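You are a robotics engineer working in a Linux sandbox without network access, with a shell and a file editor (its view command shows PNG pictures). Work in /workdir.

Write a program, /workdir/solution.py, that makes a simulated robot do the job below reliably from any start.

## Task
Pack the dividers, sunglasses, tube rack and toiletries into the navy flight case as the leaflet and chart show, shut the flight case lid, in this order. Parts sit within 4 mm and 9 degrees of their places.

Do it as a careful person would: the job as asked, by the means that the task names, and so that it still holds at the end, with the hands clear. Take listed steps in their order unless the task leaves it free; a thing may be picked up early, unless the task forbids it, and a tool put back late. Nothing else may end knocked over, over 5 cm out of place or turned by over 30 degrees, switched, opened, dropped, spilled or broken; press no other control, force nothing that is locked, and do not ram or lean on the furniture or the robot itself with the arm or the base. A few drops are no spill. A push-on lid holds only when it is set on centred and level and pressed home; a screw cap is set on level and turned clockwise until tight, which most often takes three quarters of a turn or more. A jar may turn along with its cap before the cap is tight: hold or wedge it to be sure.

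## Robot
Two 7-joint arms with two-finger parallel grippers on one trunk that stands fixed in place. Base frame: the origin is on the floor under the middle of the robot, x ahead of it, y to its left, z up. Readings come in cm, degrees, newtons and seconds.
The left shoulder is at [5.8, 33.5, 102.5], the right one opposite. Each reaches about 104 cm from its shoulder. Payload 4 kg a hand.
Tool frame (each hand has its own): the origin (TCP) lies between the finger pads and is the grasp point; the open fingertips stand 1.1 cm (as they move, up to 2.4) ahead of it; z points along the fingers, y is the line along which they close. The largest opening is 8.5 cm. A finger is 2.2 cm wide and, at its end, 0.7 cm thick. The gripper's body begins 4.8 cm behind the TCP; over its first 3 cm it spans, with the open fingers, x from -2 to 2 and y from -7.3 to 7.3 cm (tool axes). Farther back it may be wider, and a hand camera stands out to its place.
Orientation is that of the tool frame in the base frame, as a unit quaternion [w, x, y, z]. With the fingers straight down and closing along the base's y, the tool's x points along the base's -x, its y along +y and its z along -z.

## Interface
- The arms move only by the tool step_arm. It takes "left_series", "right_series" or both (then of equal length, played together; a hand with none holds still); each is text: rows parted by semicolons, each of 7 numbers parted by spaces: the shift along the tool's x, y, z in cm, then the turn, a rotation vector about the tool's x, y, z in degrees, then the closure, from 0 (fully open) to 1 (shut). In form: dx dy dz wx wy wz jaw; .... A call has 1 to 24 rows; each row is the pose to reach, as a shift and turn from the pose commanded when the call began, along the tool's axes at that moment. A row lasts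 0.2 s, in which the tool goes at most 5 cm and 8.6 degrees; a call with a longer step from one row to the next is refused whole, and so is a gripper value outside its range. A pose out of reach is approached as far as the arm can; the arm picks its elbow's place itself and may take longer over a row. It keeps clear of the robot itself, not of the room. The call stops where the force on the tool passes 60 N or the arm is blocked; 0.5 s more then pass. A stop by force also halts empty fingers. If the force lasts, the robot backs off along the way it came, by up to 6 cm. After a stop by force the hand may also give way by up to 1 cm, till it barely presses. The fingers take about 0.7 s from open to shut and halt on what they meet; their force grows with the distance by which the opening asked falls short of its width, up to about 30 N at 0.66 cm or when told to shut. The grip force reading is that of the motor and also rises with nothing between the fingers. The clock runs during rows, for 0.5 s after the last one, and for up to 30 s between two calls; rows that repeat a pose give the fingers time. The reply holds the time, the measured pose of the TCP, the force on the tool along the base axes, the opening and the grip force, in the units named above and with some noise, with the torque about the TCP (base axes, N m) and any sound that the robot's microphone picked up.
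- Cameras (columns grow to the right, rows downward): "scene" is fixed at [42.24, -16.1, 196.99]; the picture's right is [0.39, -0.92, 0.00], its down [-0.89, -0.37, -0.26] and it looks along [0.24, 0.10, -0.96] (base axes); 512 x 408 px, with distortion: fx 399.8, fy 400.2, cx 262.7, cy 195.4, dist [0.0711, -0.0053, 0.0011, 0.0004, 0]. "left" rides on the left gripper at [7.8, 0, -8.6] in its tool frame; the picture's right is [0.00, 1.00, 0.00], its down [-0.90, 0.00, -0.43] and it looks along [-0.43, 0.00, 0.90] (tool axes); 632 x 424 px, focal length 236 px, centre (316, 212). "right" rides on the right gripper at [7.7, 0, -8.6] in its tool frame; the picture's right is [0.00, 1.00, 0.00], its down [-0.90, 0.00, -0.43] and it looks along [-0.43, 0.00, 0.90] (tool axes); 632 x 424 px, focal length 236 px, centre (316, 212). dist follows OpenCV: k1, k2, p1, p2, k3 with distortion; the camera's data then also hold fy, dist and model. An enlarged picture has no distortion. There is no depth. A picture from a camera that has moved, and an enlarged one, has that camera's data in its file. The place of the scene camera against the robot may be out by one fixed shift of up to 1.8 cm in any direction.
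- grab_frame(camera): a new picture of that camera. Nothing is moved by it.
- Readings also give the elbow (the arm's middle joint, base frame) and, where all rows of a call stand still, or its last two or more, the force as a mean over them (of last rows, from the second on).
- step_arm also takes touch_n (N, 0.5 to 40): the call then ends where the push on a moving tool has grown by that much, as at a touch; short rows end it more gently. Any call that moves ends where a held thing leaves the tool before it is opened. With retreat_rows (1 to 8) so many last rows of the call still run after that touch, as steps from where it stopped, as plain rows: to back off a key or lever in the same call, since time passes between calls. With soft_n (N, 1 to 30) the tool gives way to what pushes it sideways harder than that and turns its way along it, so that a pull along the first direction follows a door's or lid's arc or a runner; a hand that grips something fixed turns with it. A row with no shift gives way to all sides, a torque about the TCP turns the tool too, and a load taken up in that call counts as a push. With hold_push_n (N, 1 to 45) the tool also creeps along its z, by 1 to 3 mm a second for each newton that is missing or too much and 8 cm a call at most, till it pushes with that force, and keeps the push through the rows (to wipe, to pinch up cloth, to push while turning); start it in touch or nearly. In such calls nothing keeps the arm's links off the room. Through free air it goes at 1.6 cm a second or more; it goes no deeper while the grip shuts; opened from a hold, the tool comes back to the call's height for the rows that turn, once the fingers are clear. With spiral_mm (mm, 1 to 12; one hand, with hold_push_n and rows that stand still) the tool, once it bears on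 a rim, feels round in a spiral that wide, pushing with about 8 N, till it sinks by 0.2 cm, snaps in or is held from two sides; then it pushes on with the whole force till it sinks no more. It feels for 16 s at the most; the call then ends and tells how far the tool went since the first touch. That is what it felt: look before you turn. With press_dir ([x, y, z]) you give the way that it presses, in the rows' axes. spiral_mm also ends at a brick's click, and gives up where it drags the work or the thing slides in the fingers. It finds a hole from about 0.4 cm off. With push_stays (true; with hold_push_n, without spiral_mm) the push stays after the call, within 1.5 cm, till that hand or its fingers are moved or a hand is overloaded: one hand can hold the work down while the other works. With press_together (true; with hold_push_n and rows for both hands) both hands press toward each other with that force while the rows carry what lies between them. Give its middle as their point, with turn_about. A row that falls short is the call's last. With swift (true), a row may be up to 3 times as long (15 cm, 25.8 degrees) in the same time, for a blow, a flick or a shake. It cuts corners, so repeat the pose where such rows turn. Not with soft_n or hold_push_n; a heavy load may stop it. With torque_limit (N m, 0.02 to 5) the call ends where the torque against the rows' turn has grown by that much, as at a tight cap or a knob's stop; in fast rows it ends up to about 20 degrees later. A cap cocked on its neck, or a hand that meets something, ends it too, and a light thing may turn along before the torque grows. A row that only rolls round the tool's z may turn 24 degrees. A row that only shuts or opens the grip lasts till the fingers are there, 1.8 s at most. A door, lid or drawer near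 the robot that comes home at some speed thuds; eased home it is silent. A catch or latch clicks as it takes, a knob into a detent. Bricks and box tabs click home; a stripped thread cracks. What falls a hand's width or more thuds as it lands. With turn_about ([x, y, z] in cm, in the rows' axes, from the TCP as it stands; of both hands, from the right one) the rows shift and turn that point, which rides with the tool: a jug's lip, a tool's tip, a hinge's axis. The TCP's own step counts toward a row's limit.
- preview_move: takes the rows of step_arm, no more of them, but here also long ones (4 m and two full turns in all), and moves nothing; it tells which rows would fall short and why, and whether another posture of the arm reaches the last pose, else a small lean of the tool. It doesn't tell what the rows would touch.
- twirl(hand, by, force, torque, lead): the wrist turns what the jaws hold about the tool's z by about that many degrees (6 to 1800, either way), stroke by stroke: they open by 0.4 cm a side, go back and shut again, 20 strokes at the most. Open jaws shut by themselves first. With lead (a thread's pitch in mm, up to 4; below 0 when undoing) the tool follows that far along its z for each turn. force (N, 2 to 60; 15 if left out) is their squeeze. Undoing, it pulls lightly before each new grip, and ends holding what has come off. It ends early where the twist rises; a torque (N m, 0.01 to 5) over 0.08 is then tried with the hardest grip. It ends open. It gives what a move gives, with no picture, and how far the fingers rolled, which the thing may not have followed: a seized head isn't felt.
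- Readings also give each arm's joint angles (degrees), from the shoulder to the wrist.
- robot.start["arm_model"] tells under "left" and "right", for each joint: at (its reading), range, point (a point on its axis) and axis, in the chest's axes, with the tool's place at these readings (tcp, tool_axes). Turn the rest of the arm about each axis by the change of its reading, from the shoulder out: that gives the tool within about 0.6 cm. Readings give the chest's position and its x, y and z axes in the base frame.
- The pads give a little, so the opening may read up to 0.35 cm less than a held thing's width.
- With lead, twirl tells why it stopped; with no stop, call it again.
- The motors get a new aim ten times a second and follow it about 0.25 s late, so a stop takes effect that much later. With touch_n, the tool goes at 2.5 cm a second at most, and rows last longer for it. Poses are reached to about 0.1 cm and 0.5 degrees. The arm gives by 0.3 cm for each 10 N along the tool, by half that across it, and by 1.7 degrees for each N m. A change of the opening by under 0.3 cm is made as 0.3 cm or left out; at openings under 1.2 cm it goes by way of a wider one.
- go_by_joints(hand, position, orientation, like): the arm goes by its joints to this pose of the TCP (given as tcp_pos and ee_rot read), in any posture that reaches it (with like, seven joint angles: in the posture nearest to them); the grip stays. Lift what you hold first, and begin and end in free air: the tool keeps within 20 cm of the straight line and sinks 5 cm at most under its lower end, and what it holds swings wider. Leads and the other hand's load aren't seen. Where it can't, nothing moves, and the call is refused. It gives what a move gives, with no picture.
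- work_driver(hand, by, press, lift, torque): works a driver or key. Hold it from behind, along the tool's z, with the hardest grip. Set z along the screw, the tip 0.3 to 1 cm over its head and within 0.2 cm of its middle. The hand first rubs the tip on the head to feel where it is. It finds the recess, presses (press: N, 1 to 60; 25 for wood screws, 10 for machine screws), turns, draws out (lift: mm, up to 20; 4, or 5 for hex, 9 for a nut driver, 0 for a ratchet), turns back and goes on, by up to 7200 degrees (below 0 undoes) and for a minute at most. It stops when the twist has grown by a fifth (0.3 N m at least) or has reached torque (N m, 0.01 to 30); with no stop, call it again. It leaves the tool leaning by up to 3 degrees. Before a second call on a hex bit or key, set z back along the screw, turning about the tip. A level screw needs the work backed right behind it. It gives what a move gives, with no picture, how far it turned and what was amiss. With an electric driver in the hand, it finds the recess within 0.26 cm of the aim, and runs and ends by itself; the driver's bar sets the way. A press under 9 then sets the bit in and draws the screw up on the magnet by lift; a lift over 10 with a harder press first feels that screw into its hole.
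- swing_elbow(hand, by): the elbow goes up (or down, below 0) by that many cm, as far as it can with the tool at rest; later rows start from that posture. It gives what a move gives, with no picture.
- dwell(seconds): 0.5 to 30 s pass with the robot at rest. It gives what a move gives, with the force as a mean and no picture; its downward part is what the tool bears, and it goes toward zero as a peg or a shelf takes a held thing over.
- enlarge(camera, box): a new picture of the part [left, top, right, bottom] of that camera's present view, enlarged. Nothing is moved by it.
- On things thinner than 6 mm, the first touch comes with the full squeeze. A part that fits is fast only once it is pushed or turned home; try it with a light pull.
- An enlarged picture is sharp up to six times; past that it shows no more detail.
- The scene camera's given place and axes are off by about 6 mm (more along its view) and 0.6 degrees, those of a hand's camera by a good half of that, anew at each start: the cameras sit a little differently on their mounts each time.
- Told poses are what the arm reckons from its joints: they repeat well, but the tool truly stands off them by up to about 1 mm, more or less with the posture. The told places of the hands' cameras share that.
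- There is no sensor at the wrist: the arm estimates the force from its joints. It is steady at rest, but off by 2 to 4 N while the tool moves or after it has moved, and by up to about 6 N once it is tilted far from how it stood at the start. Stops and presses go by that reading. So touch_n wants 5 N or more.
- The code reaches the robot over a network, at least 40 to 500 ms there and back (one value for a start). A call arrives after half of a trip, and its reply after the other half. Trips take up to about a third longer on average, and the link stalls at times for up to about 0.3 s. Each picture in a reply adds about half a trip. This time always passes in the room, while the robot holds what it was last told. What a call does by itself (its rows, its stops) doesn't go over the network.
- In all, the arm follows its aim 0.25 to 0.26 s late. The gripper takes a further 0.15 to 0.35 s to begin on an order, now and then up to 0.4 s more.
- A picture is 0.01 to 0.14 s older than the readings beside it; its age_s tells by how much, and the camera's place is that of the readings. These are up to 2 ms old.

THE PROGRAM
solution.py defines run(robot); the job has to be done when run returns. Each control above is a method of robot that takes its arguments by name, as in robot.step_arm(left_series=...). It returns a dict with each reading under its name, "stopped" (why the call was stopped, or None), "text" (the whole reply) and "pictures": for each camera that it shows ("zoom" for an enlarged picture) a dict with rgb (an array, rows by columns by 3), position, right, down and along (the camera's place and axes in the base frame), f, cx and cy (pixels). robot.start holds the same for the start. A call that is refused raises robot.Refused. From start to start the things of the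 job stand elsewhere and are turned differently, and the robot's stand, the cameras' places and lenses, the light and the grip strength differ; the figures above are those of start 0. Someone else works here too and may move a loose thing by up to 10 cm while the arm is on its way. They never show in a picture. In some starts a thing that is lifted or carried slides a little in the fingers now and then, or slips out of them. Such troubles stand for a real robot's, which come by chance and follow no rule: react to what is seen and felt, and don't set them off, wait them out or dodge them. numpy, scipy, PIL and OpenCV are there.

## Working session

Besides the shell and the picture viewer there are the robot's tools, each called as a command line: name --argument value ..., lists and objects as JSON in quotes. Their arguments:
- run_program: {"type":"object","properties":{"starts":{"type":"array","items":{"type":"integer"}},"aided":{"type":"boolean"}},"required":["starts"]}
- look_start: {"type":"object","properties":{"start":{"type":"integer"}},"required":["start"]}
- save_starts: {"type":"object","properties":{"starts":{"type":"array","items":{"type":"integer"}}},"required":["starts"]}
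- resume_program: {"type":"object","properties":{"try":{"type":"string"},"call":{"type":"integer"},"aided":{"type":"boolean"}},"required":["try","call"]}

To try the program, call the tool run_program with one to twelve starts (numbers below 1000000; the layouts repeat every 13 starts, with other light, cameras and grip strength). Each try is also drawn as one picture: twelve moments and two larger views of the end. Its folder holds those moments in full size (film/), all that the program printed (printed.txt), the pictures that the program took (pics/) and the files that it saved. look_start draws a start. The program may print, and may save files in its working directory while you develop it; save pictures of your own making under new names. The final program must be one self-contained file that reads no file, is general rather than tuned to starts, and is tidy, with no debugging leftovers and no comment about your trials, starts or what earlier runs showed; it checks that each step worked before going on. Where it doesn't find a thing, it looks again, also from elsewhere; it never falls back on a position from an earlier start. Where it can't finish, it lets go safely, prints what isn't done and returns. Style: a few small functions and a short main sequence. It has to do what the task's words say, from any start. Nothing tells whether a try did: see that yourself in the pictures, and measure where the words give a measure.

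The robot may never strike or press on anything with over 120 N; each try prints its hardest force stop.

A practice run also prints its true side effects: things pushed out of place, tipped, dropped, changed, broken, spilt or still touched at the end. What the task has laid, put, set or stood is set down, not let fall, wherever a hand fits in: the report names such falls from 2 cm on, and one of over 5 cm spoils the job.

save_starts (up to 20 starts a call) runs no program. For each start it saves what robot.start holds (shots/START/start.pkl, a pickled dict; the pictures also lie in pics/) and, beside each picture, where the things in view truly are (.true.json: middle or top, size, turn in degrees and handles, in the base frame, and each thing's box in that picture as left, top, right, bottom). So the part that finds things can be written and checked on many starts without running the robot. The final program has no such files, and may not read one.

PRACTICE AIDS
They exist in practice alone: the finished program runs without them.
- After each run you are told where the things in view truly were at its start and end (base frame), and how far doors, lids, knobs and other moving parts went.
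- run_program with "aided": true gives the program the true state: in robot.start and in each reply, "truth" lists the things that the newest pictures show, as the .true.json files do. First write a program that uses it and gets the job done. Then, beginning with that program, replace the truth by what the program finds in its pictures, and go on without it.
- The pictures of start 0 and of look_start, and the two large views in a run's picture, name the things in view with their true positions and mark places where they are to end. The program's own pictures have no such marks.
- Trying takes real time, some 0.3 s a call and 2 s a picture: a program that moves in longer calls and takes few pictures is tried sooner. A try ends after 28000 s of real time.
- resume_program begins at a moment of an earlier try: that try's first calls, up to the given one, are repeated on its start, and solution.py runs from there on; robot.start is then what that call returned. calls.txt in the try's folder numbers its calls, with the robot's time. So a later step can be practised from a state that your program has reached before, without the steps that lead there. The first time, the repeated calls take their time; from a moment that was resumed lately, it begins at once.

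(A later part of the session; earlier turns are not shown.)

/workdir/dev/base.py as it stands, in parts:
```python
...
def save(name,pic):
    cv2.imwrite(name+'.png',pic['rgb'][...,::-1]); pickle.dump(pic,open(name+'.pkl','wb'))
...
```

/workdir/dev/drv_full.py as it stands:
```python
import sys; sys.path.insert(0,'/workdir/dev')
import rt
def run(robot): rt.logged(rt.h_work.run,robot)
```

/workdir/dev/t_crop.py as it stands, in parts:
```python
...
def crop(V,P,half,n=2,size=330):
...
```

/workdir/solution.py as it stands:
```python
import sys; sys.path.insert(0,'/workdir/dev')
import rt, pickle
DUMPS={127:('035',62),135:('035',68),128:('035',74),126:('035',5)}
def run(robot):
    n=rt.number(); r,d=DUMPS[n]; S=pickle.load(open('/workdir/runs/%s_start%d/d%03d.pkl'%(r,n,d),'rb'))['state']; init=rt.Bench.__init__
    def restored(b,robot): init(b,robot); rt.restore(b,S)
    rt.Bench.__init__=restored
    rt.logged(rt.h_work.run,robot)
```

```bash
cd /workdir; grep -v "review\|^lid\|^refine" runs/038_start128/log.txt | head -60 | cut -c1-190
```

```text
  found face wash 1 0.46 [65.4  -1.19 76.99] [ 1.   -0.01 -0.09]
  found hand gel 2 0.67 [62.93  3.46 77.07] [0.21 0.98 0.01]
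missing []
face wash left at [65.4  -1.19 76.99] grip [-1.55  0.    6.5 ] 1.2 0.0 t5 h-8 r177 cost 3.24 2.2
  confirm 0.37 [0.35 1.38] #3@1303
   way round 0.37 0.37 [  0.01 179.62]
   stop stopped in row 17 (left hand): the force on the tool changed by as much as was asked; the commanded pose now l
   stop stopped in row 6 (left hand): the force on the tool changed by as much as was asked; the commanded pose now li
  MISSED [-0.16  0.04  1.17]
face wash right at [65.28 -1.11 77.3 ] grip [1.4  0.   7.15] 1.2 0.0 t29 h-5 r-2 cost 3.33 2.2
  confirm 0.45 [0.53 6.82] #4@1341
   way round 0.47 0.47 [  0.02 179.72]
face wash left at [65.51 -1.3  76.87] grip [-1.55  0.    6.5 ] 1.2 0.0 t9 h-58 r178 cost 3.33 2.2
  confirm 0.35 [0.58 4.27] #5@1380
   way round 0.35 0.35 [0.01 0.38]
face wash right at [65.22 -1.24 77.36] grip [1.27 0.   7.39] 1.2 0.0 t39 h-14 r8 cost 3.51 2.2
  confirm 0.46 [0.3  3.48] #6@1409
   way round 0.47 0.47 [  0.01 179.88]
   stop stopped in row 18 (right hand): the force on the tool changed by as much as was asked; the commanded pose now 
   stop stopped in row 8 (right hand): the force on the tool changed by as much as was asked; the commanded pose now l
  MISSED [-0.08  0.22  0.6 ]
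face wash right at [65.4  -1.22 77.12] grip [-1.45  0.39  6.9 ] 1.2 1.07 t18 h2 r177 cost 4.36 4.7
  confirm 0.23 [0.89 7.95] #7@1440
Looking again: the face wash is not where it was.
  found face wash 1 0.54 [66.57 -1.22 77.01] [ 0.26  0.96 -0.11]
missing []
face wash right at [66.57 -1.22 77.01] grip [0.41 1.52 2.17] 2.36 2.5 t51 h-1 r-1 cost 4.17 3.0
  confirm 0.5 [0.2  1.04] #10@1623
   way round 0.5 0.5 [  0.   179.87]
   stop stopped in row 15 (right hand): the force on the tool changed by as much as was asked; the commanded pose now 
   stop stopped in row 7 (right hand): the force on the tool changed by as much as was asked; the commanded pose now l
  MISSED [-1.19  0.13  1.1 ]
face wash right at [66.53 -1.15 77.19] grip [-0.23 -0.84  1.74] 2.36 2.5 t31 h0 r178 cost 4.42 3.0
  confirm 0.56 [0.27 0.68] #11@1654
   way round 0.56 0.56 [0.01 0.11]
   stop stopped in row 14 (right hand): the force on the tool changed by as much as was asked; the commanded pose now 
   stop stopped in row 6 (right hand): the force on the tool changed by as much as was asked; the commanded pose now l
  MISSED [-1.11  0.12  2.02]
face wash right at [66.66 -1.31 77.02] grip [-0.23 -0.84  1.74] 2.36 2.5 t31 h0 r178 cost 4.52 3.9
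  confirm 0.56 [0.02 0.19] #12@1671
   way round 0.56 0.56 [  0.   179.99]
   stop stopped in row 13 (right hand): the force on the tool changed by as much as was asked; the commanded pose now 
   stop stopped in row 6 (right hand): the force on the tool changed by as much as was asked; the commanded pose now l
  MISSED [-1.32  0.03  2.27]
face wash left at [66.65 -1.3  77.01] grip [0.28 1.91 5.13] 2.9 2.86 t31 h-5 r0 cost 3.51 3.9
  confirm 0.42 [0.4  0.56] #13@1713
   way round 0.41 0.41 [0.   0.11]
   stop stopped in row 17 (left hand): the force on the tool changed by as much as was asked; the commanded pose now l
   stop stopped in row 7 (left hand): the force on the tool changed by as much as was asked; the commanded pose now li
  MISSED [-0.58 -0.2   1.22]
Looking again: the fingers do not get hold of the face wash.
missing []
face wash left at [66.56 -1.21 76.96] grip [0.51 1.9  1.49] 2.36 2.5 t21 h-5 r-1 cost 4.6 3.0
  confirm 0.46 [0.18 1.14] #16@1899
   way round 0.46 0.46 [  0.01 179.81]
   stop stopped in row 18 (left hand): the force on the tool changed by as much as was asked; the commanded pose now l
   stop stopped in row 7 (left hand): the force on the tool changed by as much as was asked; the commanded pose now li
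  MISSED [-0.4   0.01  1.16]
face wash left at [66.56 -1.15 77.13] grip [-0.23 -0.84  1.74] 2.36 2.5 t31 h-2 r178 cost 4.58 3.0
  confirm 0.5 [0.09 0.69] #17@1925
```

View /workdir/runs/038_start128/film.png

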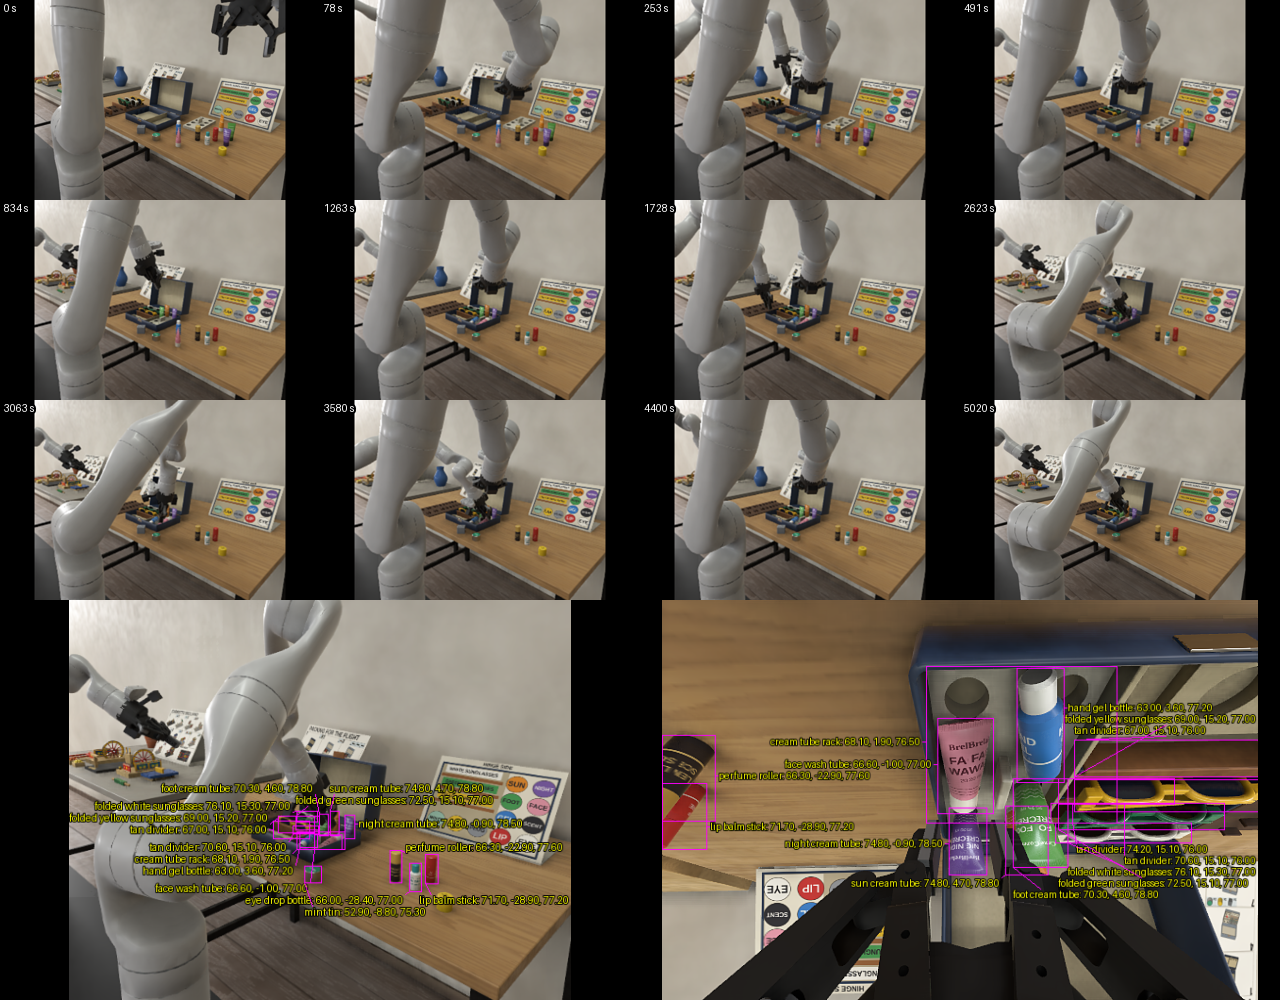

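```bash
cd /workdir/dev; export OMP_NUM_THREADS=1 OPENBLAS_NUM_THREADS=1; cp -r ../src ../src_old13; python build.py; cp ../final.py ../solution.py; cp ../final.py ../final_039.py; python t_unused.py; wc ../solution.py; grep -n "note(\|DEBUG\|HOOK\|open(\|pickle" ../solution.py | head
```

```text
1941 lines
unused def run
unused global _
164
  1940  13908 106293 ../solution.py
```

run_program --starts '[138,139,140,141,142,143,144,145,146,147,148,149]'

```text
start 138: the program ran to its end; ended at 1842 s after 1123 calls; force stops 0; side effects: none; picture: runs/039_start138/film.png
truly, at the start (base frame, cm): tan divider middle [53.9, 28.3, 76.1], turned -91.0 degrees; tan divider middle [59.1, 28.2, 76.1], turned -91.0 degrees; tan divider middle [57.6, 16.9, 75.5], turned 3.0 degrees; folded white sunglasses middle [87.0, 24.6, 76.5], turned -111.0 degrees; folded green sunglasses middle [69.4, 28.0, 77.1], turned -91.0 degrees; folded yellow sunglasses middle [76.4, 33.5, 77.1], turned -92.0 degrees; cream tube rack middle [73.9, -21.4, 76.0], turned -92.0 degrees; sun cream tube middle [61.5, -41.9, 78.4], turned -147.0 degrees; night cream tube middle [70.5, -44.4, 78.1], turned -61.0 degrees; foot cream tube middle [86.7, -30.9, 78.4], turned -78.0 degrees; face wash tube middle [71.7, -52.2, 78.1], turned 85.0 degrees; hand gel bottle middle [52.1, -15.5, 77.7], turned -25.0 degrees; perfume roller middle [85.5, -38.4, 77.6], turned 157.0 degrees; lip balm stick middle [63.9, -48.8, 77.2], turned 114.0 degrees; eye drop bottle middle [53.9, -5.9, 77.0], turned -117.0 degrees; mint tin middle [56.5, -28.1, 75.3], turned -98.0 degrees
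truly, at the end (base frame, cm): tan divider middle [70.6, 5.2, 76.0], turned -90.0 degrees; tan divider middle [66.9, 5.1, 76.0], turned -90.0 degrees; tan divider middle [74.2, 5.2, 76.0], turned -90.0 degrees; folded white sunglasses middle [76.1, 5.3, 77.0], turned -90.0 degrees; folded green sunglasses middle [72.4, 5.2, 77.0], turned -90.0 degrees; folded yellow sunglasses middle [68.8, 5.2, 77.0], turned -90.0 degrees; cream tube rack middle [68.1, -8.2, 76.5], turned -90.0 degrees; sun cream tube middle [74.6, -5.3, 78.8], turned -89.0 degrees; night cream tube middle [74.7, -11.0, 78.5], turned 92.0 degrees; foot cream tube middle [70.4, -5.4, 78.8], turned 93.0 degrees; face wash tube middle [70.3, -10.9, 78.5], turned 90.0 degrees; hand gel bottle middle [65.9, -5.3, 78.2], turned -112.0 degrees; perfume roller middle [66.0, -10.9, 78.1], turned 133.0 degrees; lip balm stick middle [61.5, -5.3, 77.7], turned 49.0 degrees; eye drop bottle middle [61.5, -11.0, 77.5], turned 125.0 degrees; mint tin middle [61.8, 10.4, 75.8], turned -87.0 degrees
Looking again: the sun cream slipped in the fingers.
Looking again: the perfume slipped in the fingers.
Looking again: the perfume is not where it was.
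The case is packed and its lid is shut.

start 139: the program ran to its end; ended at 1915 s after 956 calls; force stops 0; side effects: none; picture: runs/039_start139/film.png
truly, at the start (base frame, cm): tan divider middle [55.0, 32.0, 76.1], turned -90.0 degrees; tan divider middle [60.1, 39.6, 76.1], turned 90.0 degrees; tan divider middle [51.1, 28.4, 75.5], turned -93.0 degrees; folded white sunglasses middle [76.2, 27.2, 77.1], turned -83.0 degrees; folded green sunglasses middle [73.1, 41.6, 76.8], turned 133.0 degrees; folded yellow sunglasses middle [88.7, 25.8, 76.5], turned -95.0 degrees; cream tube rack middle [71.5, -18.5, 76.0], turned 99.0 degrees; sun cream tube middle [54.0, -13.7, 78.4], turned 126.0 degrees; night cream tube middle [69.5, -28.6, 78.1], turned 82.0 degrees; foot cream tube middle [68.8, -34.6, 78.4], turned 107.0 degrees; face wash tube middle [73.9, -35.3, 78.1], turned 122.0 degrees; hand gel bottle middle [83.6, -39.2, 77.7], turned -4.0 degrees; perfume roller middle [64.6, -40.7, 77.6], turned -2.0 degrees; lip balm stick middle [90.3, -17.4, 77.2], turned 0.0 degrees; eye drop bottle middle [52.8, -41.6, 77.0], turned -69.0 degrees; mint tin middle [54.5, -24.5, 75.3], turned -105.0 degrees
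truly, at the end (base frame, cm): tan divider middle [74.2, 10.2, 76.0], turned 90.0 degrees; tan divider middle [66.9, 10.1, 76.0], turned 90.0 degrees; tan divider middle [70.5, 10.2, 76.0], turned -90.0 degrees; folded white sunglasses middle [76.1, 10.2, 77.0], turned -89.0 degrees; folded green sunglasses middle [72.3, 10.2, 77.0], turned -90.0 degrees; folded yellow sunglasses middle [68.8, 10.1, 77.0], turned -90.0 degrees; cream tube rack middle [68.1, -3.1, 76.5], turned 90.0 degrees; sun cream tube middle [74.8, -0.3, 78.8], turned 90.0 degrees; night cream tube middle [74.8, -5.8, 78.5], turned 86.0 degrees; foot cream tube middle [70.3, -0.4, 78.8], turned 90.0 degrees; face wash tube middle [70.4, -5.9, 78.5], turned 91.0 degrees; hand gel bottle middle [65.9, -0.3, 78.2], turned -15.0 degrees; perfume roller middle [65.9, -5.9, 78.1], turned -90.0 degrees; eye drop bottle middle [61.6, -6.0, 77.5], turned -156.0 degrees; mint tin middle [61.9, 15.3, 75.8], turned 13.0 degrees; earplug pot middle [61.8, 10.1, 76.0], turned 53.0 degrees
Looking again: the tube rack is not where it was.
The case is packed and its lid is shut.

start 140: the program ran to its end; ended at 1451 s after 844 calls; force stops 0; side effects: none; picture: runs/039_start140/film.png
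truly, at the start (base frame, cm): tan divider middle [52.1, 30.5, 76.1], turned 61.0 degrees; tan divider middle [60.2, 27.0, 76.1], turned -90.0 degrees; tan divider middle [54.8, 8.9, 75.5], turned 90.0 degrees; folded white sunglasses middle [71.8, 41.4, 76.5], turned -12.0 degrees; folded green sunglasses middle [70.3, 24.4, 77.1], turned 95.0 degrees; folded yellow sunglasses middle [89.9, 22.1, 76.5], turned 55.0 degrees; cream tube rack middle [73.7, -24.6, 76.0], turned -90.0 degrees; sun cream tube middle [68.5, -42.3, 78.4], turned 26.0 degrees; night cream tube middle [55.9, -32.2, 78.1], turned 52.0 degrees; foot cream tube middle [66.4, -48.8, 78.4], turned -140.0 degrees; face wash tube middle [84.7, -40.0, 78.1], turned -136.0 degrees; hand gel bottle middle [85.5, -47.2, 77.7], turned -166.0 degrees; perfume roller middle [72.3, -50.3, 77.6], turned 46.0 degrees; eye drop bottle middle [58.9, -27.0, 77.0], turned -164.0 degrees; mint tin middle [75.4, -36.7, 75.3], turned -5.0 degrees; earplug pot middle [57.3, -39.0, 75.5], turned 125.0 degrees
truly, at the end (base frame, cm): tan divider middle [74.2, 5.2, 76.0], turned 90.0 degrees; tan divider middle [67.0, 5.2, 76.0], turned -90.0 degrees; tan divider middle [70.6, 5.2, 76.0], turned 90.0 degrees; folded white sunglasses middle [76.2, 5.2, 77.0], turned -90.0 degrees; folded green sunglasses middle [72.4, 5.2, 77.0], turned -90.0 degrees; folded yellow sunglasses middle [68.8, 5.2, 77.0], turned -90.0 degrees; cream tube rack middle [68.2, -8.1, 76.5], turned -90.0 degrees; sun cream tube middle [74.9, -5.3, 78.8], turned 91.0 degrees; night cream tube middle [74.9, -10.9, 78.5], turned 92.0 degrees; foot cream tube middle [70.4, -5.3, 78.8], turned -89.0 degrees; face wash tube middle [70.5,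 -10.9, 78.5], turned -88.0 degrees; hand gel bottle middle [66.0, -5.3, 78.2], turned -130.0 degrees; perfume roller middle [66.1, -10.9, 78.1], turned 19.0 degrees; eye drop bottle middle [61.7, -10.9, 77.5], turned 162.0 degrees; mint tin middle [61.9, 10.3, 75.8], turned 149.0 degrees; earplug pot middle [62.0, 5.1, 76.0], turned 80.0 degrees
The case is packed and its lid is shut.

start 141: the program ran to its end; ended at 1368 s after 850 calls; force stops 0; side effects: none; picture: runs/039_start141/film.png
truly, at the start (base frame, cm): tan divider middle [56.0, 41.0, 76.1], turned -91.0 degrees; tan divider middle [51.0, 41.6, 75.5], turned 96.0 degrees; tan divider middle [66.4, 40.9, 76.1], turned -91.0 degrees; folded white sunglasses middle [76.8, 40.8, 77.1], turned -91.0 degrees; folded green sunglasses middle [72.1, 43.3, 77.1], turned -97.0 degrees; folded yellow sunglasses middle [82.0, 40.7, 77.1], turned -91.0 degrees; cream tube rack middle [82.1, -13.3, 76.0], turned 92.0 degrees; sun cream tube middle [83.9, -25.3, 78.4], turned 52.0 degrees; night cream tube middle [71.1, -34.9, 78.1], turned -83.0 degrees; foot cream tube middle [77.3, -33.8, 78.4], turned -63.0 degrees; face wash tube middle [55.4, -20.3, 78.1], turned -133.0 degrees; hand gel bottle middle [64.4, -12.7, 77.7], turned 171.0 degrees; perfume roller middle [66.3, -22.9, 77.6], turned 28.0 degrees; lip balm stick middle [71.7, -28.9, 77.2], turned 137.0 degrees; eye drop bottle middle [66.0, -28.4, 77.0], turned 104.0 degrees; mint tin middle [52.9, -8.8, 75.3], turned 78.0 degrees
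truly, at the end (base frame, cm): tan divider middle [70.6, 15.2, 76.0], turned -90.0 degrees; tan divider middle [67.0, 15.2, 76.0], turned 90.0 degrees; tan divider middle [74.1, 15.2, 76.0], turned -90.0 degrees; folded white sunglasses middle [76.1, 15.2, 77.0], turned -89.0 degrees; folded green sunglasses middle [72.5, 15.2, 77.0], turned -90.0 degrees; folded yellow sunglasses middle [69.0, 15.3, 77.0], turned -90.0 degrees; cream tube rack middle [68.0, 1.9, 76.5], turned 90.0 degrees; night cream tube middle [74.7, -1.0, 78.5], turned 92.0 degrees; foot cream tube middle [70.3, 4.7, 78.8], turned 92.0 degrees; face wash tube middle [70.3, -0.9, 78.5], turned -89.0 degrees; hand gel bottle middle [66.0, 4.7, 78.2], turned -49.0 degrees; perfume roller middle [65.9, -0.9, 78.1], turned 141.0 degrees; lip balm stick middle [61.5, 4.8, 77.7], turned 105.0 degrees; eye drop bottle middle [61.4, -0.8, 77.5], turned -119.0 degrees; mint tin middle [61.9, 20.4, 75.8], turned 26.0 degrees; earplug pot middle [61.9, 15.3, 76.0], turned 91.0 degrees
The case is packed and its lid is shut.

start 142: the program ran to its end; ended at 1582 s after 920 calls; force stops 0; side effects: none; picture: runs/039_start142/film.png
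truly, at the start (base frame, cm): tan divider middle [55.3, 20.3, 76.1], turned -79.0 degrees; tan divider middle [60.4, 21.3, 76.1], turned -79.0 degrees; tan divider middle [66.2, 18.7, 76.1], turned 101.0 degrees; folded white sunglasses middle [75.7, 24.3, 77.1], turned -79.0 degrees; folded green sunglasses middle [73.2, 18.8, 77.1], turned -77.0 degrees; folded yellow sunglasses middle [87.6, 27.6, 75.4], turned 61.0 degrees; cream tube rack middle [72.8, -28.6, 76.0], turned -88.0 degrees; sun cream tube middle [62.9, -51.0, 78.4], turned 60.0 degrees; night cream tube middle [53.1, -27.4, 78.1], turned 179.0 degrees; foot cream tube middle [76.8, -52.3, 78.4], turned -153.0 degrees; face wash tube middle [92.2, -18.3, 78.1], turned -57.0 degrees; hand gel bottle middle [50.5, -37.7, 77.7], turned -3.0 degrees; perfume roller middle [58.6, -28.8, 77.6], turned -167.0 degrees; lip balm stick middle [64.9, -38.8, 77.2], turned 40.0 degrees; eye drop bottle middle [63.8, -45.0, 77.0], turned 175.0 degrees; mint tin middle [77.1, -42.4, 75.3], turned -55.0 degrees
truly, at the end (base frame, cm): tan divider middle [70.8, 0.2, 76.0], turned -90.0 degrees; tan divider middle [67.1, 0.1, 76.0], turned -90.0 degrees; tan divider middle [74.4, 0.1, 76.0], turned -90.0 degrees; folded white sunglasses middle [76.3, 0.3, 77.0], turned -90.0 degrees; folded green sunglasses middle [72.5, 0.2, 77.0], turned -90.0 degrees; folded yellow sunglasses middle [68.9, 0.1, 77.0], turned -90.0 degrees; cream tube rack middle [68.2, -13.2, 76.5], turned -90.0 degrees; sun cream tube middle [74.8, -10.5, 78.8], turned 90.0 degrees; night cream tube middle [74.8, -16.0, 78.5], turned 90.0 degrees; foot cream tube middle [70.5, -10.4, 78.8], turned -90.0 degrees; hand gel bottle middle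 [66.0, -10.4, 78.2], turned -24.0 degrees; perfume roller middle [66.0, -15.9, 78.1], turned -46.0 degrees; lip balm stick middle [61.6, -10.2, 77.7], turned 154.0 degrees; eye drop bottle middle [61.6, -16.0, 77.5], turned -31.0 degrees; mint tin middle [62.1, 5.4, 75.8], turned -104.0 degrees; earplug pot middle [62.1, 0.1, 76.0], turned -22.0 degrees
The case is packed and its lid is shut.

start 143: the program ran to its end; ended at 1472 s after 915 calls; force stops 0; side effects: none; picture: runs/039_start143/film.png
truly, at the start (base frame, cm): tan divider middle [56.1, 32.3, 76.1], turned -92.0 degrees; tan divider middle [50.3, 33.3, 75.5], turned 104.0 degrees; tan divider middle [66.5, 32.0, 76.1], turned -92.0 degrees; folded white sunglasses middle [53.3, 14.0, 76.5], turned -100.0 degrees; folded green sunglasses middle [71.6, 31.9, 77.1], turned -92.0 degrees; folded yellow sunglasses middle [83.5, 36.2, 76.9], turned 163.0 degrees; cream tube rack middle [77.6, -18.8, 76.0], turned -95.0 degrees; sun cream tube middle [53.9, -35.3, 78.4], turned 4.0 degrees; night cream tube middle [56.6, -19.8, 78.1], turned 118.0 degrees; foot cream tube middle [93.1, -36.1, 78.4], turned -179.0 degrees; face wash tube middle [89.1, -31.1, 78.1], turned 69.0 degrees; hand gel bottle middle [61.6, -36.4, 77.7], turned 165.0 degrees; perfume roller middle [60.9, -30.3, 77.6], turned 24.0 degrees; lip balm stick middle [65.3, -17.7, 77.2], turned -99.0 degrees; eye drop bottle middle [70.4, -29.3, 77.0], turned -74.0 degrees; mint tin middle [62.7, -45.9, 75.3], turned -16.0 degrees
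truly, at the end (base frame, cm): tan divider middle [74.1, 10.2, 76.0], turned -90.0 degrees; tan divider middle [66.9, 10.2, 76.0], turned 90.0 degrees; tan divider middle [70.5, 10.1, 76.0], turned -90.0 degrees; folded white sunglasses middle [76.1, 10.2, 77.0], turned -90.0 degrees; folded green sunglasses middle [72.5, 10.1, 77.0], turned -90.0 degrees; folded yellow sunglasses middle [69.0, 10.3, 77.0], turned -89.0 degrees; cream tube rack middle [68.1, -3.2, 76.5], turned -90.0 degrees; sun cream tube middle [74.7, -0.4, 78.8], turned 90.0 degrees; night cream tube middle [74.8, -6.0, 78.5], turned 89.0 degrees; hand gel bottle middle [65.9, -0.5, 78.2], turned 85.0 degrees; perfume roller middle [65.9, -6.0, 78.1], turned -82.0 degrees; lip balm stick middle [61.4, -0.4, 77.7], turned 26.0 degrees; eye drop bottle middle [61.6, -6.0, 77.5], turned -160.0 degrees; mint tin middle [61.9, 15.3, 75.8], turned -43.0 degrees; earplug pot middle [61.9, 10.1, 76.0], turned 102.0 degrees; travel adapter middle [61.9, 5.0, 76.3], turned -90.0 degrees
Looking again: the plug is not where it was.
The case is packed and its lid is shut.

start 144: the program ran to its end; ended at 1923 s after 951 calls; force stops 0; side effects: none; picture: runs/039_start144/film.png
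truly, at the start (base frame, cm): tan divider middle [56.9, 46.7, 76.1], turned -96.0 degrees; tan divider middle [62.0, 46.1, 76.1], turned -96.0 degrees; tan divider middle [67.2, 45.6, 76.1], turned -96.0 degrees; folded white sunglasses middle [77.2, 35.7, 76.9], turned 16.0 degrees; folded green sunglasses middle [52.2, 25.2, 76.5], turned -63.0 degrees; folded yellow sunglasses middle [88.2, 46.5, 75.0], turned 81.0 degrees; cream tube rack middle [74.7, -7.0, 76.0], turned -92.0 degrees; sun cream tube middle [81.4, -15.9, 78.4], turned 100.0 degrees; night cream tube middle [75.2, -20.4, 78.1], turned -128.0 degrees; foot cream tube middle [87.8, -9.4, 78.4], turned 21.0 degrees; face wash tube middle [65.8, -27.4, 78.1], turned 156.0 degrees; hand gel bottle middle [60.3, -18.2, 77.7], turned 128.0 degrees; perfume roller middle [67.7, -18.1, 77.6], turned -15.0 degrees; lip balm stick middle [80.1, -25.3, 77.2], turned -101.0 degrees; eye drop bottle middle [76.5, -35.8, 77.0], turned -83.0 degrees; mint tin middle [53.5, 7.6, 75.3], turned 1.0 degrees
truly, at the end (base frame, cm): tan divider middle [74.2, 20.2, 76.0], turned -90.0 degrees; tan divider middle [70.6, 20.1, 76.0], turned -90.0 degrees; tan divider middle [67.0, 20.1, 76.0], turned -90.0 degrees; folded white sunglasses middle [76.1, 20.2, 77.0], turned -89.0 degrees; folded green sunglasses middle [72.5, 20.1, 77.0], turned -90.0 degrees; folded yellow sunglasses middle [68.8, 20.1, 77.0], turned -90.0 degrees; cream tube rack middle [68.1, 6.9, 76.5], turned -90.0 degrees; sun cream tube middle [74.8, 9.7, 78.8], turned 90.0 degrees; night cream tube middle [74.8, 4.1, 78.5], turned 88.0 degrees; face wash tube middle [70.4, 4.1, 78.5], turned 89.0 degrees; hand gel bottle middle [66.0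, 9.6, 78.2], turned 164.0 degrees; perfume roller middle [66.1, 4.1, 78.1], turned -59.0 degrees; lip balm stick middle [61.6, 9.7, 77.7], turned -52.0 degrees; eye drop bottle middle [61.5, 4.1, 77.5], turned -41.0 degrees; mint tin middle [62.0, 25.4, 75.8], turned 133.0 degrees; earplug pot middle [62.0, 20.2, 76.0], turned -75.0 degrees
The case is packed and its lid is shut.

start 145: the program ran to its end; ended at 1434 s after 896 calls; force stops 0; side effects: none; picture: runs/039_start145/film.png
truly, at the start (base frame, cm): tan divider middle [60.5, 41.4, 76.1], turned -90.0 degrees; tan divider middle [65.7, 41.4, 76.1], turned -90.0 degrees; tan divider middle [55.8, 44.1, 75.5], turned -94.0 degrees; folded white sunglasses middle [71.6, 45.4, 77.1], turned -95.0 degrees; folded green sunglasses middle [76.1, 41.4, 77.1], turned -90.0 degrees; folded yellow sunglasses middle [90.1, 38.9, 76.9], turned 132.0 degrees; cream tube rack middle [78.0, -7.2, 76.0], turned -90.0 degrees; sun cream tube middle [74.6, -25.3, 78.4], turned -78.0 degrees; night cream tube middle [71.3, -35.6, 78.1], turned 1.0 degrees; foot cream tube middle [91.3, -10.3, 78.4], turned 43.0 degrees; face wash tube middle [66.1, -20.1, 78.1], turned 16.0 degrees; hand gel bottle middle [85.3, -25.0, 77.7], turned 52.0 degrees; perfume roller middle [64.6, -4.4, 77.6], turned -162.0 degrees; lip balm stick middle [58.2, -3.0, 77.2], turned -30.0 degrees; eye drop bottle middle [59.0, 20.6, 77.0], turned 159.0 degrees; mint tin middle [58.7, -9.6, 75.3], turned -33.0 degrees
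truly, at the end (base frame, cm): tan divider middle [75.6, 20.2, 76.0], turned -90.0 degrees; tan divider middle [79.2, 20.2, 76.0], turned -90.0 degrees; tan divider middle [72.0, 20.1, 76.0], turned -90.0 degrees; folded white sunglasses middle [81.1, 20.3, 77.1], turned -89.0 degrees; folded green sunglasses middle [77.6, 20.2, 77.0], turned -89.0 degrees; folded yellow sunglasses middle [74.0, 20.1, 77.0], turned -89.0 degrees; cream tube rack middle [73.1, 6.8, 76.5], turned -90.0 degrees; sun cream tube middle [79.7, 9.7, 78.8], turned -92.0 degrees; night cream tube middle [79.8, 4.0, 78.5], turned 90.0 degrees; foot cream tube middle [75.4, 9.6, 78.8], turned 91.0 degrees; face wash tube middle [75.4, 4.0, 78.5], turned 90.0 degrees; perfume roller middle [71.0, 4.1, 78.1], turned 179.0 degrees; lip balm stick middle [66.5, 9.7, 77.7], turned 14.0 degrees; eye drop bottle middle [66.5, 4.0, 77.5], turned 40.0 degrees; mint tin middle [66.9, 25.4, 75.8], turned -79.0 degrees; earplug pot middle [66.9, 20.2, 76.0], turned -9.0 degrees
The case is packed and its lid is shut.

start 146: the program ran to its end; ended at 1660 s after 851 calls; force stops 0; side effects: none; picture: runs/039_start146/film.png
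truly, at the start (base frame, cm): tan divider middle [49.1, 22.8, 75.5], turned -90.0 degrees; tan divider middle [59.8, 29.7, 76.1], turned -92.0 degrees; tan divider middle [65.0, 29.5, 76.1], turned -92.0 degrees; folded white sunglasses middle [75.4, 29.1, 77.1], turned -92.0 degrees; folded green sunglasses middle [70.2, 29.3, 77.1], turned -92.0 degrees; folded yellow sunglasses middle [85.2, 26.4, 75.7], turned -86.0 degrees; cream tube rack middle [94.6, -3.2, 76.0], turned 51.0 degrees; sun cream tube middle [59.6, -30.0, 78.4], turned 112.0 degrees; night cream tube middle [58.4, -38.8, 78.1], turned 80.0 degrees; foot cream tube middle [78.6, -36.8, 78.4], turned -23.0 degrees; face wash tube middle [52.2, -35.2, 78.1], turned -19.0 degrees; hand gel bottle middle [63.1, -35.9, 77.7], turned -175.0 degrees; perfume roller middle [65.7, -29.8, 77.6], turned 74.0 degrees; lip balm stick middle [78.6, -28.9, 77.2], turned -60.0 degrees; eye drop bottle middle [53.9, -26.2, 77.0], turned 72.0 degrees; mint tin middle [75.3, -17.9, 75.3], turned -32.0 degrees
truly, at the end (base frame, cm): tan divider middle [67.1, 5.1, 76.0], turned -90.0 degrees; tan divider middle [74.3, 5.1, 76.0], turned -90.0 degrees; tan divider middle [70.7, 5.1, 76.0], turned -90.0 degrees; folded white sunglasses middle [76.2, 5.1, 77.0], turned -91.0 degrees; folded green sunglasses middle [72.5, 5.1, 77.0], turned -90.0 degrees; folded yellow sunglasses middle [68.9, 5.1, 77.0], turned -90.0 degrees; sun cream tube middle [74.8, -5.6, 78.8], turned -89.0 degrees; night cream tube middle [74.8, -11.2, 78.5], turned 89.0 degrees; foot cream tube middle [70.4, -5.5, 78.8], turned 90.0 degrees; face wash tube middle [70.4, -11.1, 78.5], turned -90.0 degrees; hand gel bottle middle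 [65.9, -5.5, 78.2], turned 138.0 degrees; perfume roller middle [66.0, -11.1, 78.1], turned -23.0 degrees; eye drop bottle middle [61.6, -11.1, 77.5], turned -50.0 degrees; earplug pot middle [62.0, 5.1, 76.0], turned 94.0 degrees; travel adapter middle [62.0, -0.1, 76.3], turned -91.0 degrees; flight case lid middle [68.0, -0.1, 83.1], turned to -0.0 degrees (shut 0.0, open 100.0)
truly, parts that move: flight case lid turns from 0 (shut) to 100 (open) degrees: -0 at the start, -0 to -0 on the way, -0 at the end
The case is packed and its lid is shut.

start 147: the program ran to its end; ended at 1283 s after 810 calls; force stops 0; side effects: none; picture: runs/039_start147/film.png
truly, at the start (base frame, cm): tan divider middle [50.8, 26.8, 75.9], turned -103.0 degrees; tan divider middle [91.0, 37.1, 75.5], turned 99.0 degrees; tan divider middle [65.2, 34.7, 76.1], turned -87.0 degrees; folded white sunglasses middle [75.6, 35.2, 77.1], turned -87.0 degrees; folded green sunglasses middle [70.4, 35.0, 77.1], turned -87.0 degrees; folded yellow sunglasses middle [87.4, 31.1, 75.0], turned -80.0 degrees; cream tube rack middle [73.6, -11.0, 76.0], turned -84.0 degrees; sun cream tube middle [49.8, -32.7, 78.4], turned 61.0 degrees; night cream tube middle [74.3, -21.4, 78.1], turned -9.0 degrees; foot cream tube middle [55.2, -8.0, 78.4], turned -91.0 degrees; face wash tube middle [70.5, -33.9, 78.1], turned 1.0 degrees; hand gel bottle middle [52.9, 4.9, 77.7], turned -69.0 degrees; perfume roller middle [56.9, -15.6, 77.6], turned 90.0 degrees; lip balm stick middle [63.2, -41.9, 77.2], turned -1.0 degrees; eye drop bottle middle [78.5, -29.5, 77.0], turned 123.0 degrees; mint tin middle [56.9, -32.0, 75.3], turned -101.0 degrees
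truly, at the end (base frame, cm): tan divider middle [66.8, 15.1, 76.0], turned -90.0 degrees; tan divider middle [74.1, 15.2, 76.0], turned 91.0 degrees; tan divider middle [70.4, 15.1, 76.0], turned -90.0 degrees; folded white sunglasses middle [76.0, 15.2, 77.0], turned -89.0 degrees; folded green sunglasses middle [72.4, 15.2, 77.0], turned -89.0 degrees; folded yellow sunglasses middle [68.8, 14.9, 77.0], turned -89.0 degrees; cream tube rack middle [68.0, 1.9, 76.5], turned -90.0 degrees; sun cream tube middle [74.7, 4.7, 78.8], turned 89.0 degrees; night cream tube middle [74.6, -0.9, 78.5], turned -91.0 degrees; foot cream tube middle [70.2, 4.6, 78.8], turned -90.0 degrees; face wash tube middle [70.3, -0.9, 78.5], turned 91.0 degrees; hand gel bottle middle [65.8, 4.7, 78.2], turned -122.0 degrees; perfume roller middle [65.9, -0.9, 78.1], turned 17.0 degrees; lip balm stick middle [61.4, 4.7, 77.7], turned -33.0 degrees; eye drop bottle middle [61.5, -1.0, 77.5], turned -104.0 degrees; mint tin middle [61.8, 20.3, 75.8], turned 105.0 degrees
The case is packed and its lid is shut.

start 148: the program ran to its end; ended at 1327 s after 803 calls; force stops 0; side effects: none; picture: runs/039_start148/film.png
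truly, at the start (base frame, cm): tan divider middle [56.5, 30.6, 76.1], turned -88.0 degrees; tan divider middle [64.2, 29.9, 76.1], turned -90.0 degrees; tan divider middle [49.8, 40.2, 75.5], turned -99.0 degrees; folded white sunglasses middle [77.3, 31.2, 77.1], turned -88.0 degrees; folded green sunglasses middle [70.0, 45.9, 76.5], turned -22.0 degrees; folded yellow sunglasses middle [84.0, 35.4, 77.1], turned 89.0 degrees; cream tube rack middle [73.0, -17.2, 76.0], turned -90.0 degrees; sun cream tube middle [56.2, -14.4, 78.4], turned 12.0 degrees; night cream tube middle [68.5, -39.3, 78.1], turned 100.0 degrees; foot cream tube middle [77.5, -25.5, 78.4], turned -14.0 degrees; face wash tube middle [63.6, -32.6, 78.1], turned -46.0 degrees; hand gel bottle middle [76.5, -30.7, 77.7], turned -149.0 degrees; perfume roller middle [90.0, -17.2, 77.6], turned -55.0 degrees; lip balm stick middle [76.2, -39.9, 77.2], turned -82.0 degrees; eye drop bottle middle [86.3, -28.8, 77.0], turned 6.0 degrees; mint tin middle [59.8, -25.2, 75.3], turned -179.0 degrees
truly, at the end (base frame, cm): tan divider middle [74.2, 10.2, 76.0], turned -90.0 degrees; tan divider middle [70.5, 10.2, 76.0], turned -90.0 degrees; tan divider middle [67.0, 10.2, 76.0], turned -90.0 degrees; folded white sunglasses middle [76.1, 10.3, 77.0], turned -90.0 degrees; folded green sunglasses middle [72.5, 10.2, 77.0], turned -90.0 degrees; folded yellow sunglasses middle [68.7, 10.2, 77.0], turned -90.0 degrees; cream tube rack middle [68.1, -3.1, 76.5], turned -90.0 degrees; sun cream tube middle [74.7, -0.3, 78.8], turned 92.0 degrees; night cream tube middle [74.7, -5.9, 78.5], turned -89.0 degrees; foot cream tube middle [70.3, -0.3, 78.8], turned 91.0 degrees; face wash tube middle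 [70.3, -5.9, 78.5], turned -88.0 degrees; hand gel bottle middle [65.9, -0.3, 78.2], turned 12.0 degrees; lip balm stick middle [61.4, -0.2, 77.7], turned -40.0 degrees; mint tin middle [61.8, 15.4, 75.8], turned 166.0 degrees; earplug pot middle [61.9, 10.1, 76.0], turned -70.0 degrees; travel adapter middle [62.0, 5.0, 76.3], turned -90.0 degrees
The case is packed and its lid is shut.

start 149: the program ran to its end; ended at 1755 s after 929 calls; force stops 0; side effects: none; picture: runs/039_start149/film.png
truly, at the start (base frame, cm): tan divider middle [54.5, 11.0, 75.5], turned -85.0 degrees; tan divider middle [53.2, 43.7, 75.5], turned 51.0 degrees; tan divider middle [65.9, 33.2, 76.1], turned -98.0 degrees; folded white sunglasses middle [76.2, 31.8, 77.1], turned -98.0 degrees; folded green sunglasses middle [72.6, 31.8, 77.1], turned -98.0 degrees; folded yellow sunglasses middle [85.5, 35.9, 76.9], turned -59.0 degrees; cream tube rack middle [71.0, -17.7, 76.0], turned -90.0 degrees; sun cream tube middle [61.1, -34.9, 78.4], turned 51.0 degrees; night cream tube middle [52.5, -3.7, 78.1], turned 58.0 degrees; foot cream tube middle [83.7, -18.1, 78.4], turned -77.0 degrees; face wash tube middle [82.4, -38.5, 78.1], turned -58.0 degrees; hand gel bottle middle [69.8, -41.2, 77.7], turned -85.0 degrees; perfume roller middle [70.6, -28.3, 77.6], turned 115.0 degrees; lip balm stick middle [66.5, -34.6, 77.2], turned -36.0 degrees; eye drop bottle middle [90.3, -45.2, 77.0], turned 61.0 degrees; mint tin middle [56.7, -22.5, 75.3], turned -131.0 degrees
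truly, at the end (base frame, cm): tan divider middle [67.0, 10.2, 76.0], turned -90.0 degrees; tan divider middle [70.6, 10.2, 76.0], turned 90.0 degrees; tan divider middle [74.1, 10.2, 76.0], turned -90.0 degrees; folded white sunglasses middle [76.0, 10.3, 77.0], turned -89.0 degrees; folded green sunglasses middle [72.4, 10.1, 77.0], turned -90.0 degrees; folded yellow sunglasses middle [69.0, 10.2, 77.0], turned -89.0 degrees; cream tube rack middle [68.0, -3.2, 76.5], turned -90.0 degrees; sun cream tube middle [74.6, -0.4, 78.8], turned 90.0 degrees; night cream tube middle [74.5, -6.1, 78.5], turned 88.0 degrees; foot cream tube middle [70.2, -0.3, 78.8], turned -91.0 degrees; face wash tube middle [70.2, -6.1, 78.5], turned 91.0 degrees; hand gel bottle middle [65.8, -0.4, 78.2], turned -122.0 degrees; perfume roller middle [65.9, -6.0, 78.1], turned 61.0 degrees; lip balm stick middle [61.3, -0.4, 77.7], turned 105.0 degrees; eye drop bottle middle [61.4, -6.1, 77.5], turned -5.0 degrees; mint tin middle [62.0, 15.4, 75.8], turned 146.0 degrees
Looking again: the earplug pot is not where it was.
The case is packed and its lid is shut.
```

```bash
cd /workdir; python - <<'E'
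from PIL import Image, ImageDraw
out=Image.new('RGB',(4*400,3*300))
for i,s in enumerate(range(138,150)):
    im=Image.open(f'runs/039_start{s}/film.png'); w,h=im.size
    c=im.crop((960+34,400,960+286,600)).resize((400,300),Image.LANCZOS); ImageDraw.Draw(c).text((4,4),str(s),fill=(255,255,0)); out.paste(c,(i%4*400,i//4*300))
out.save('v/a.png')
E
```

```text
(no output)
```

View /workdir/v/a.png

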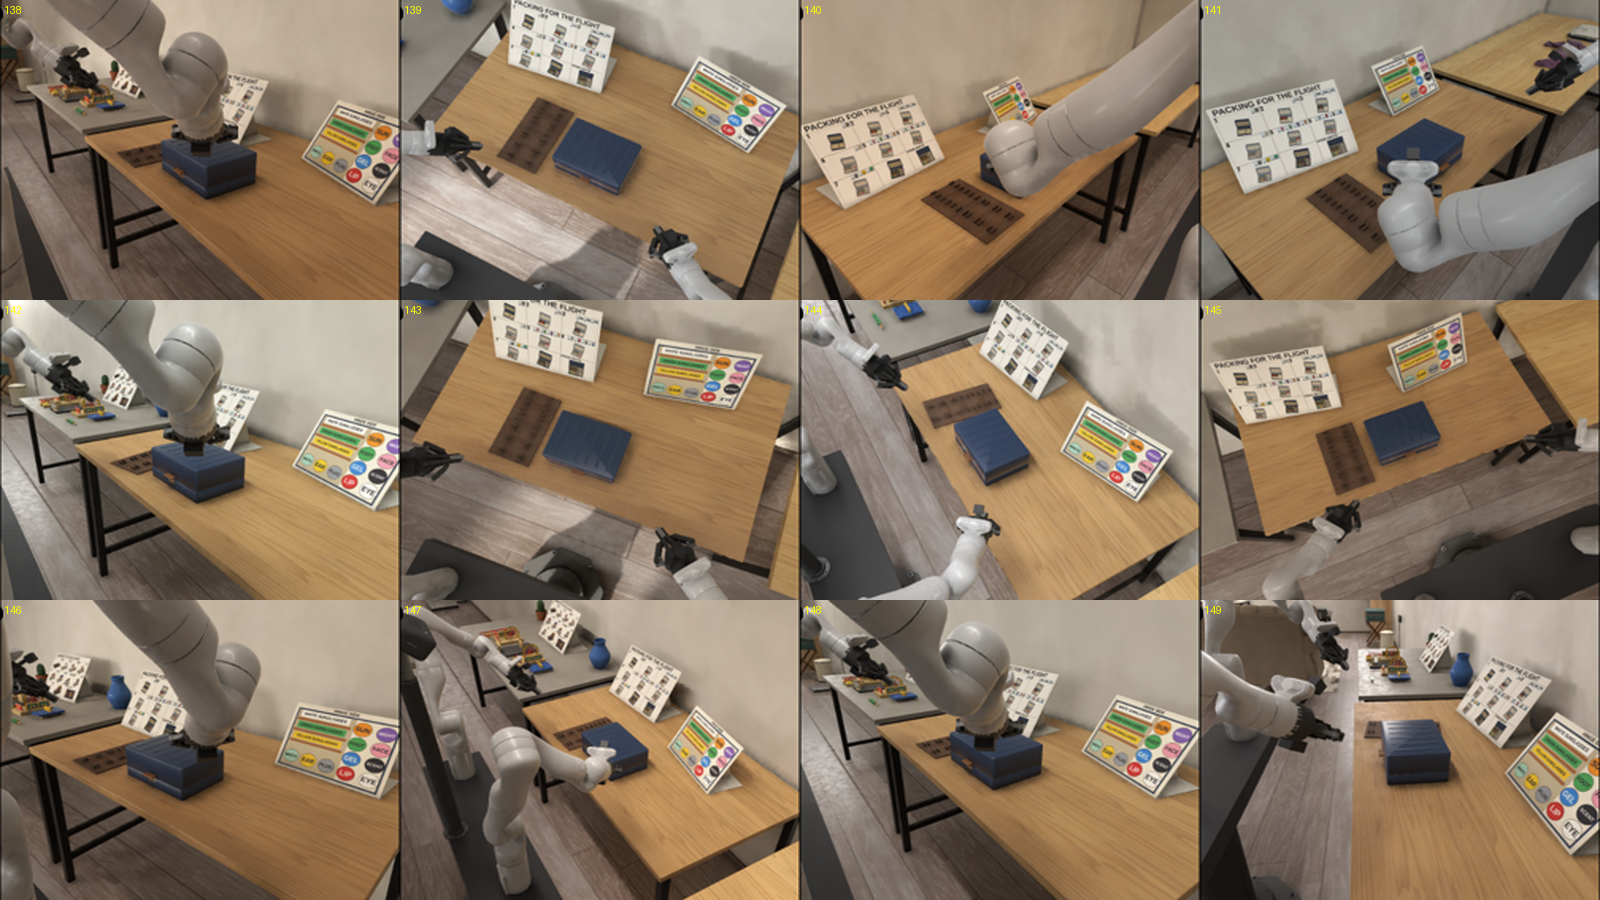

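```bash
cd /workdir; cp dev/drv_full.py solution.py; df -h /workdir | tail -1
```

```text
/dev/vda        252G   30G   52G  37% /
```

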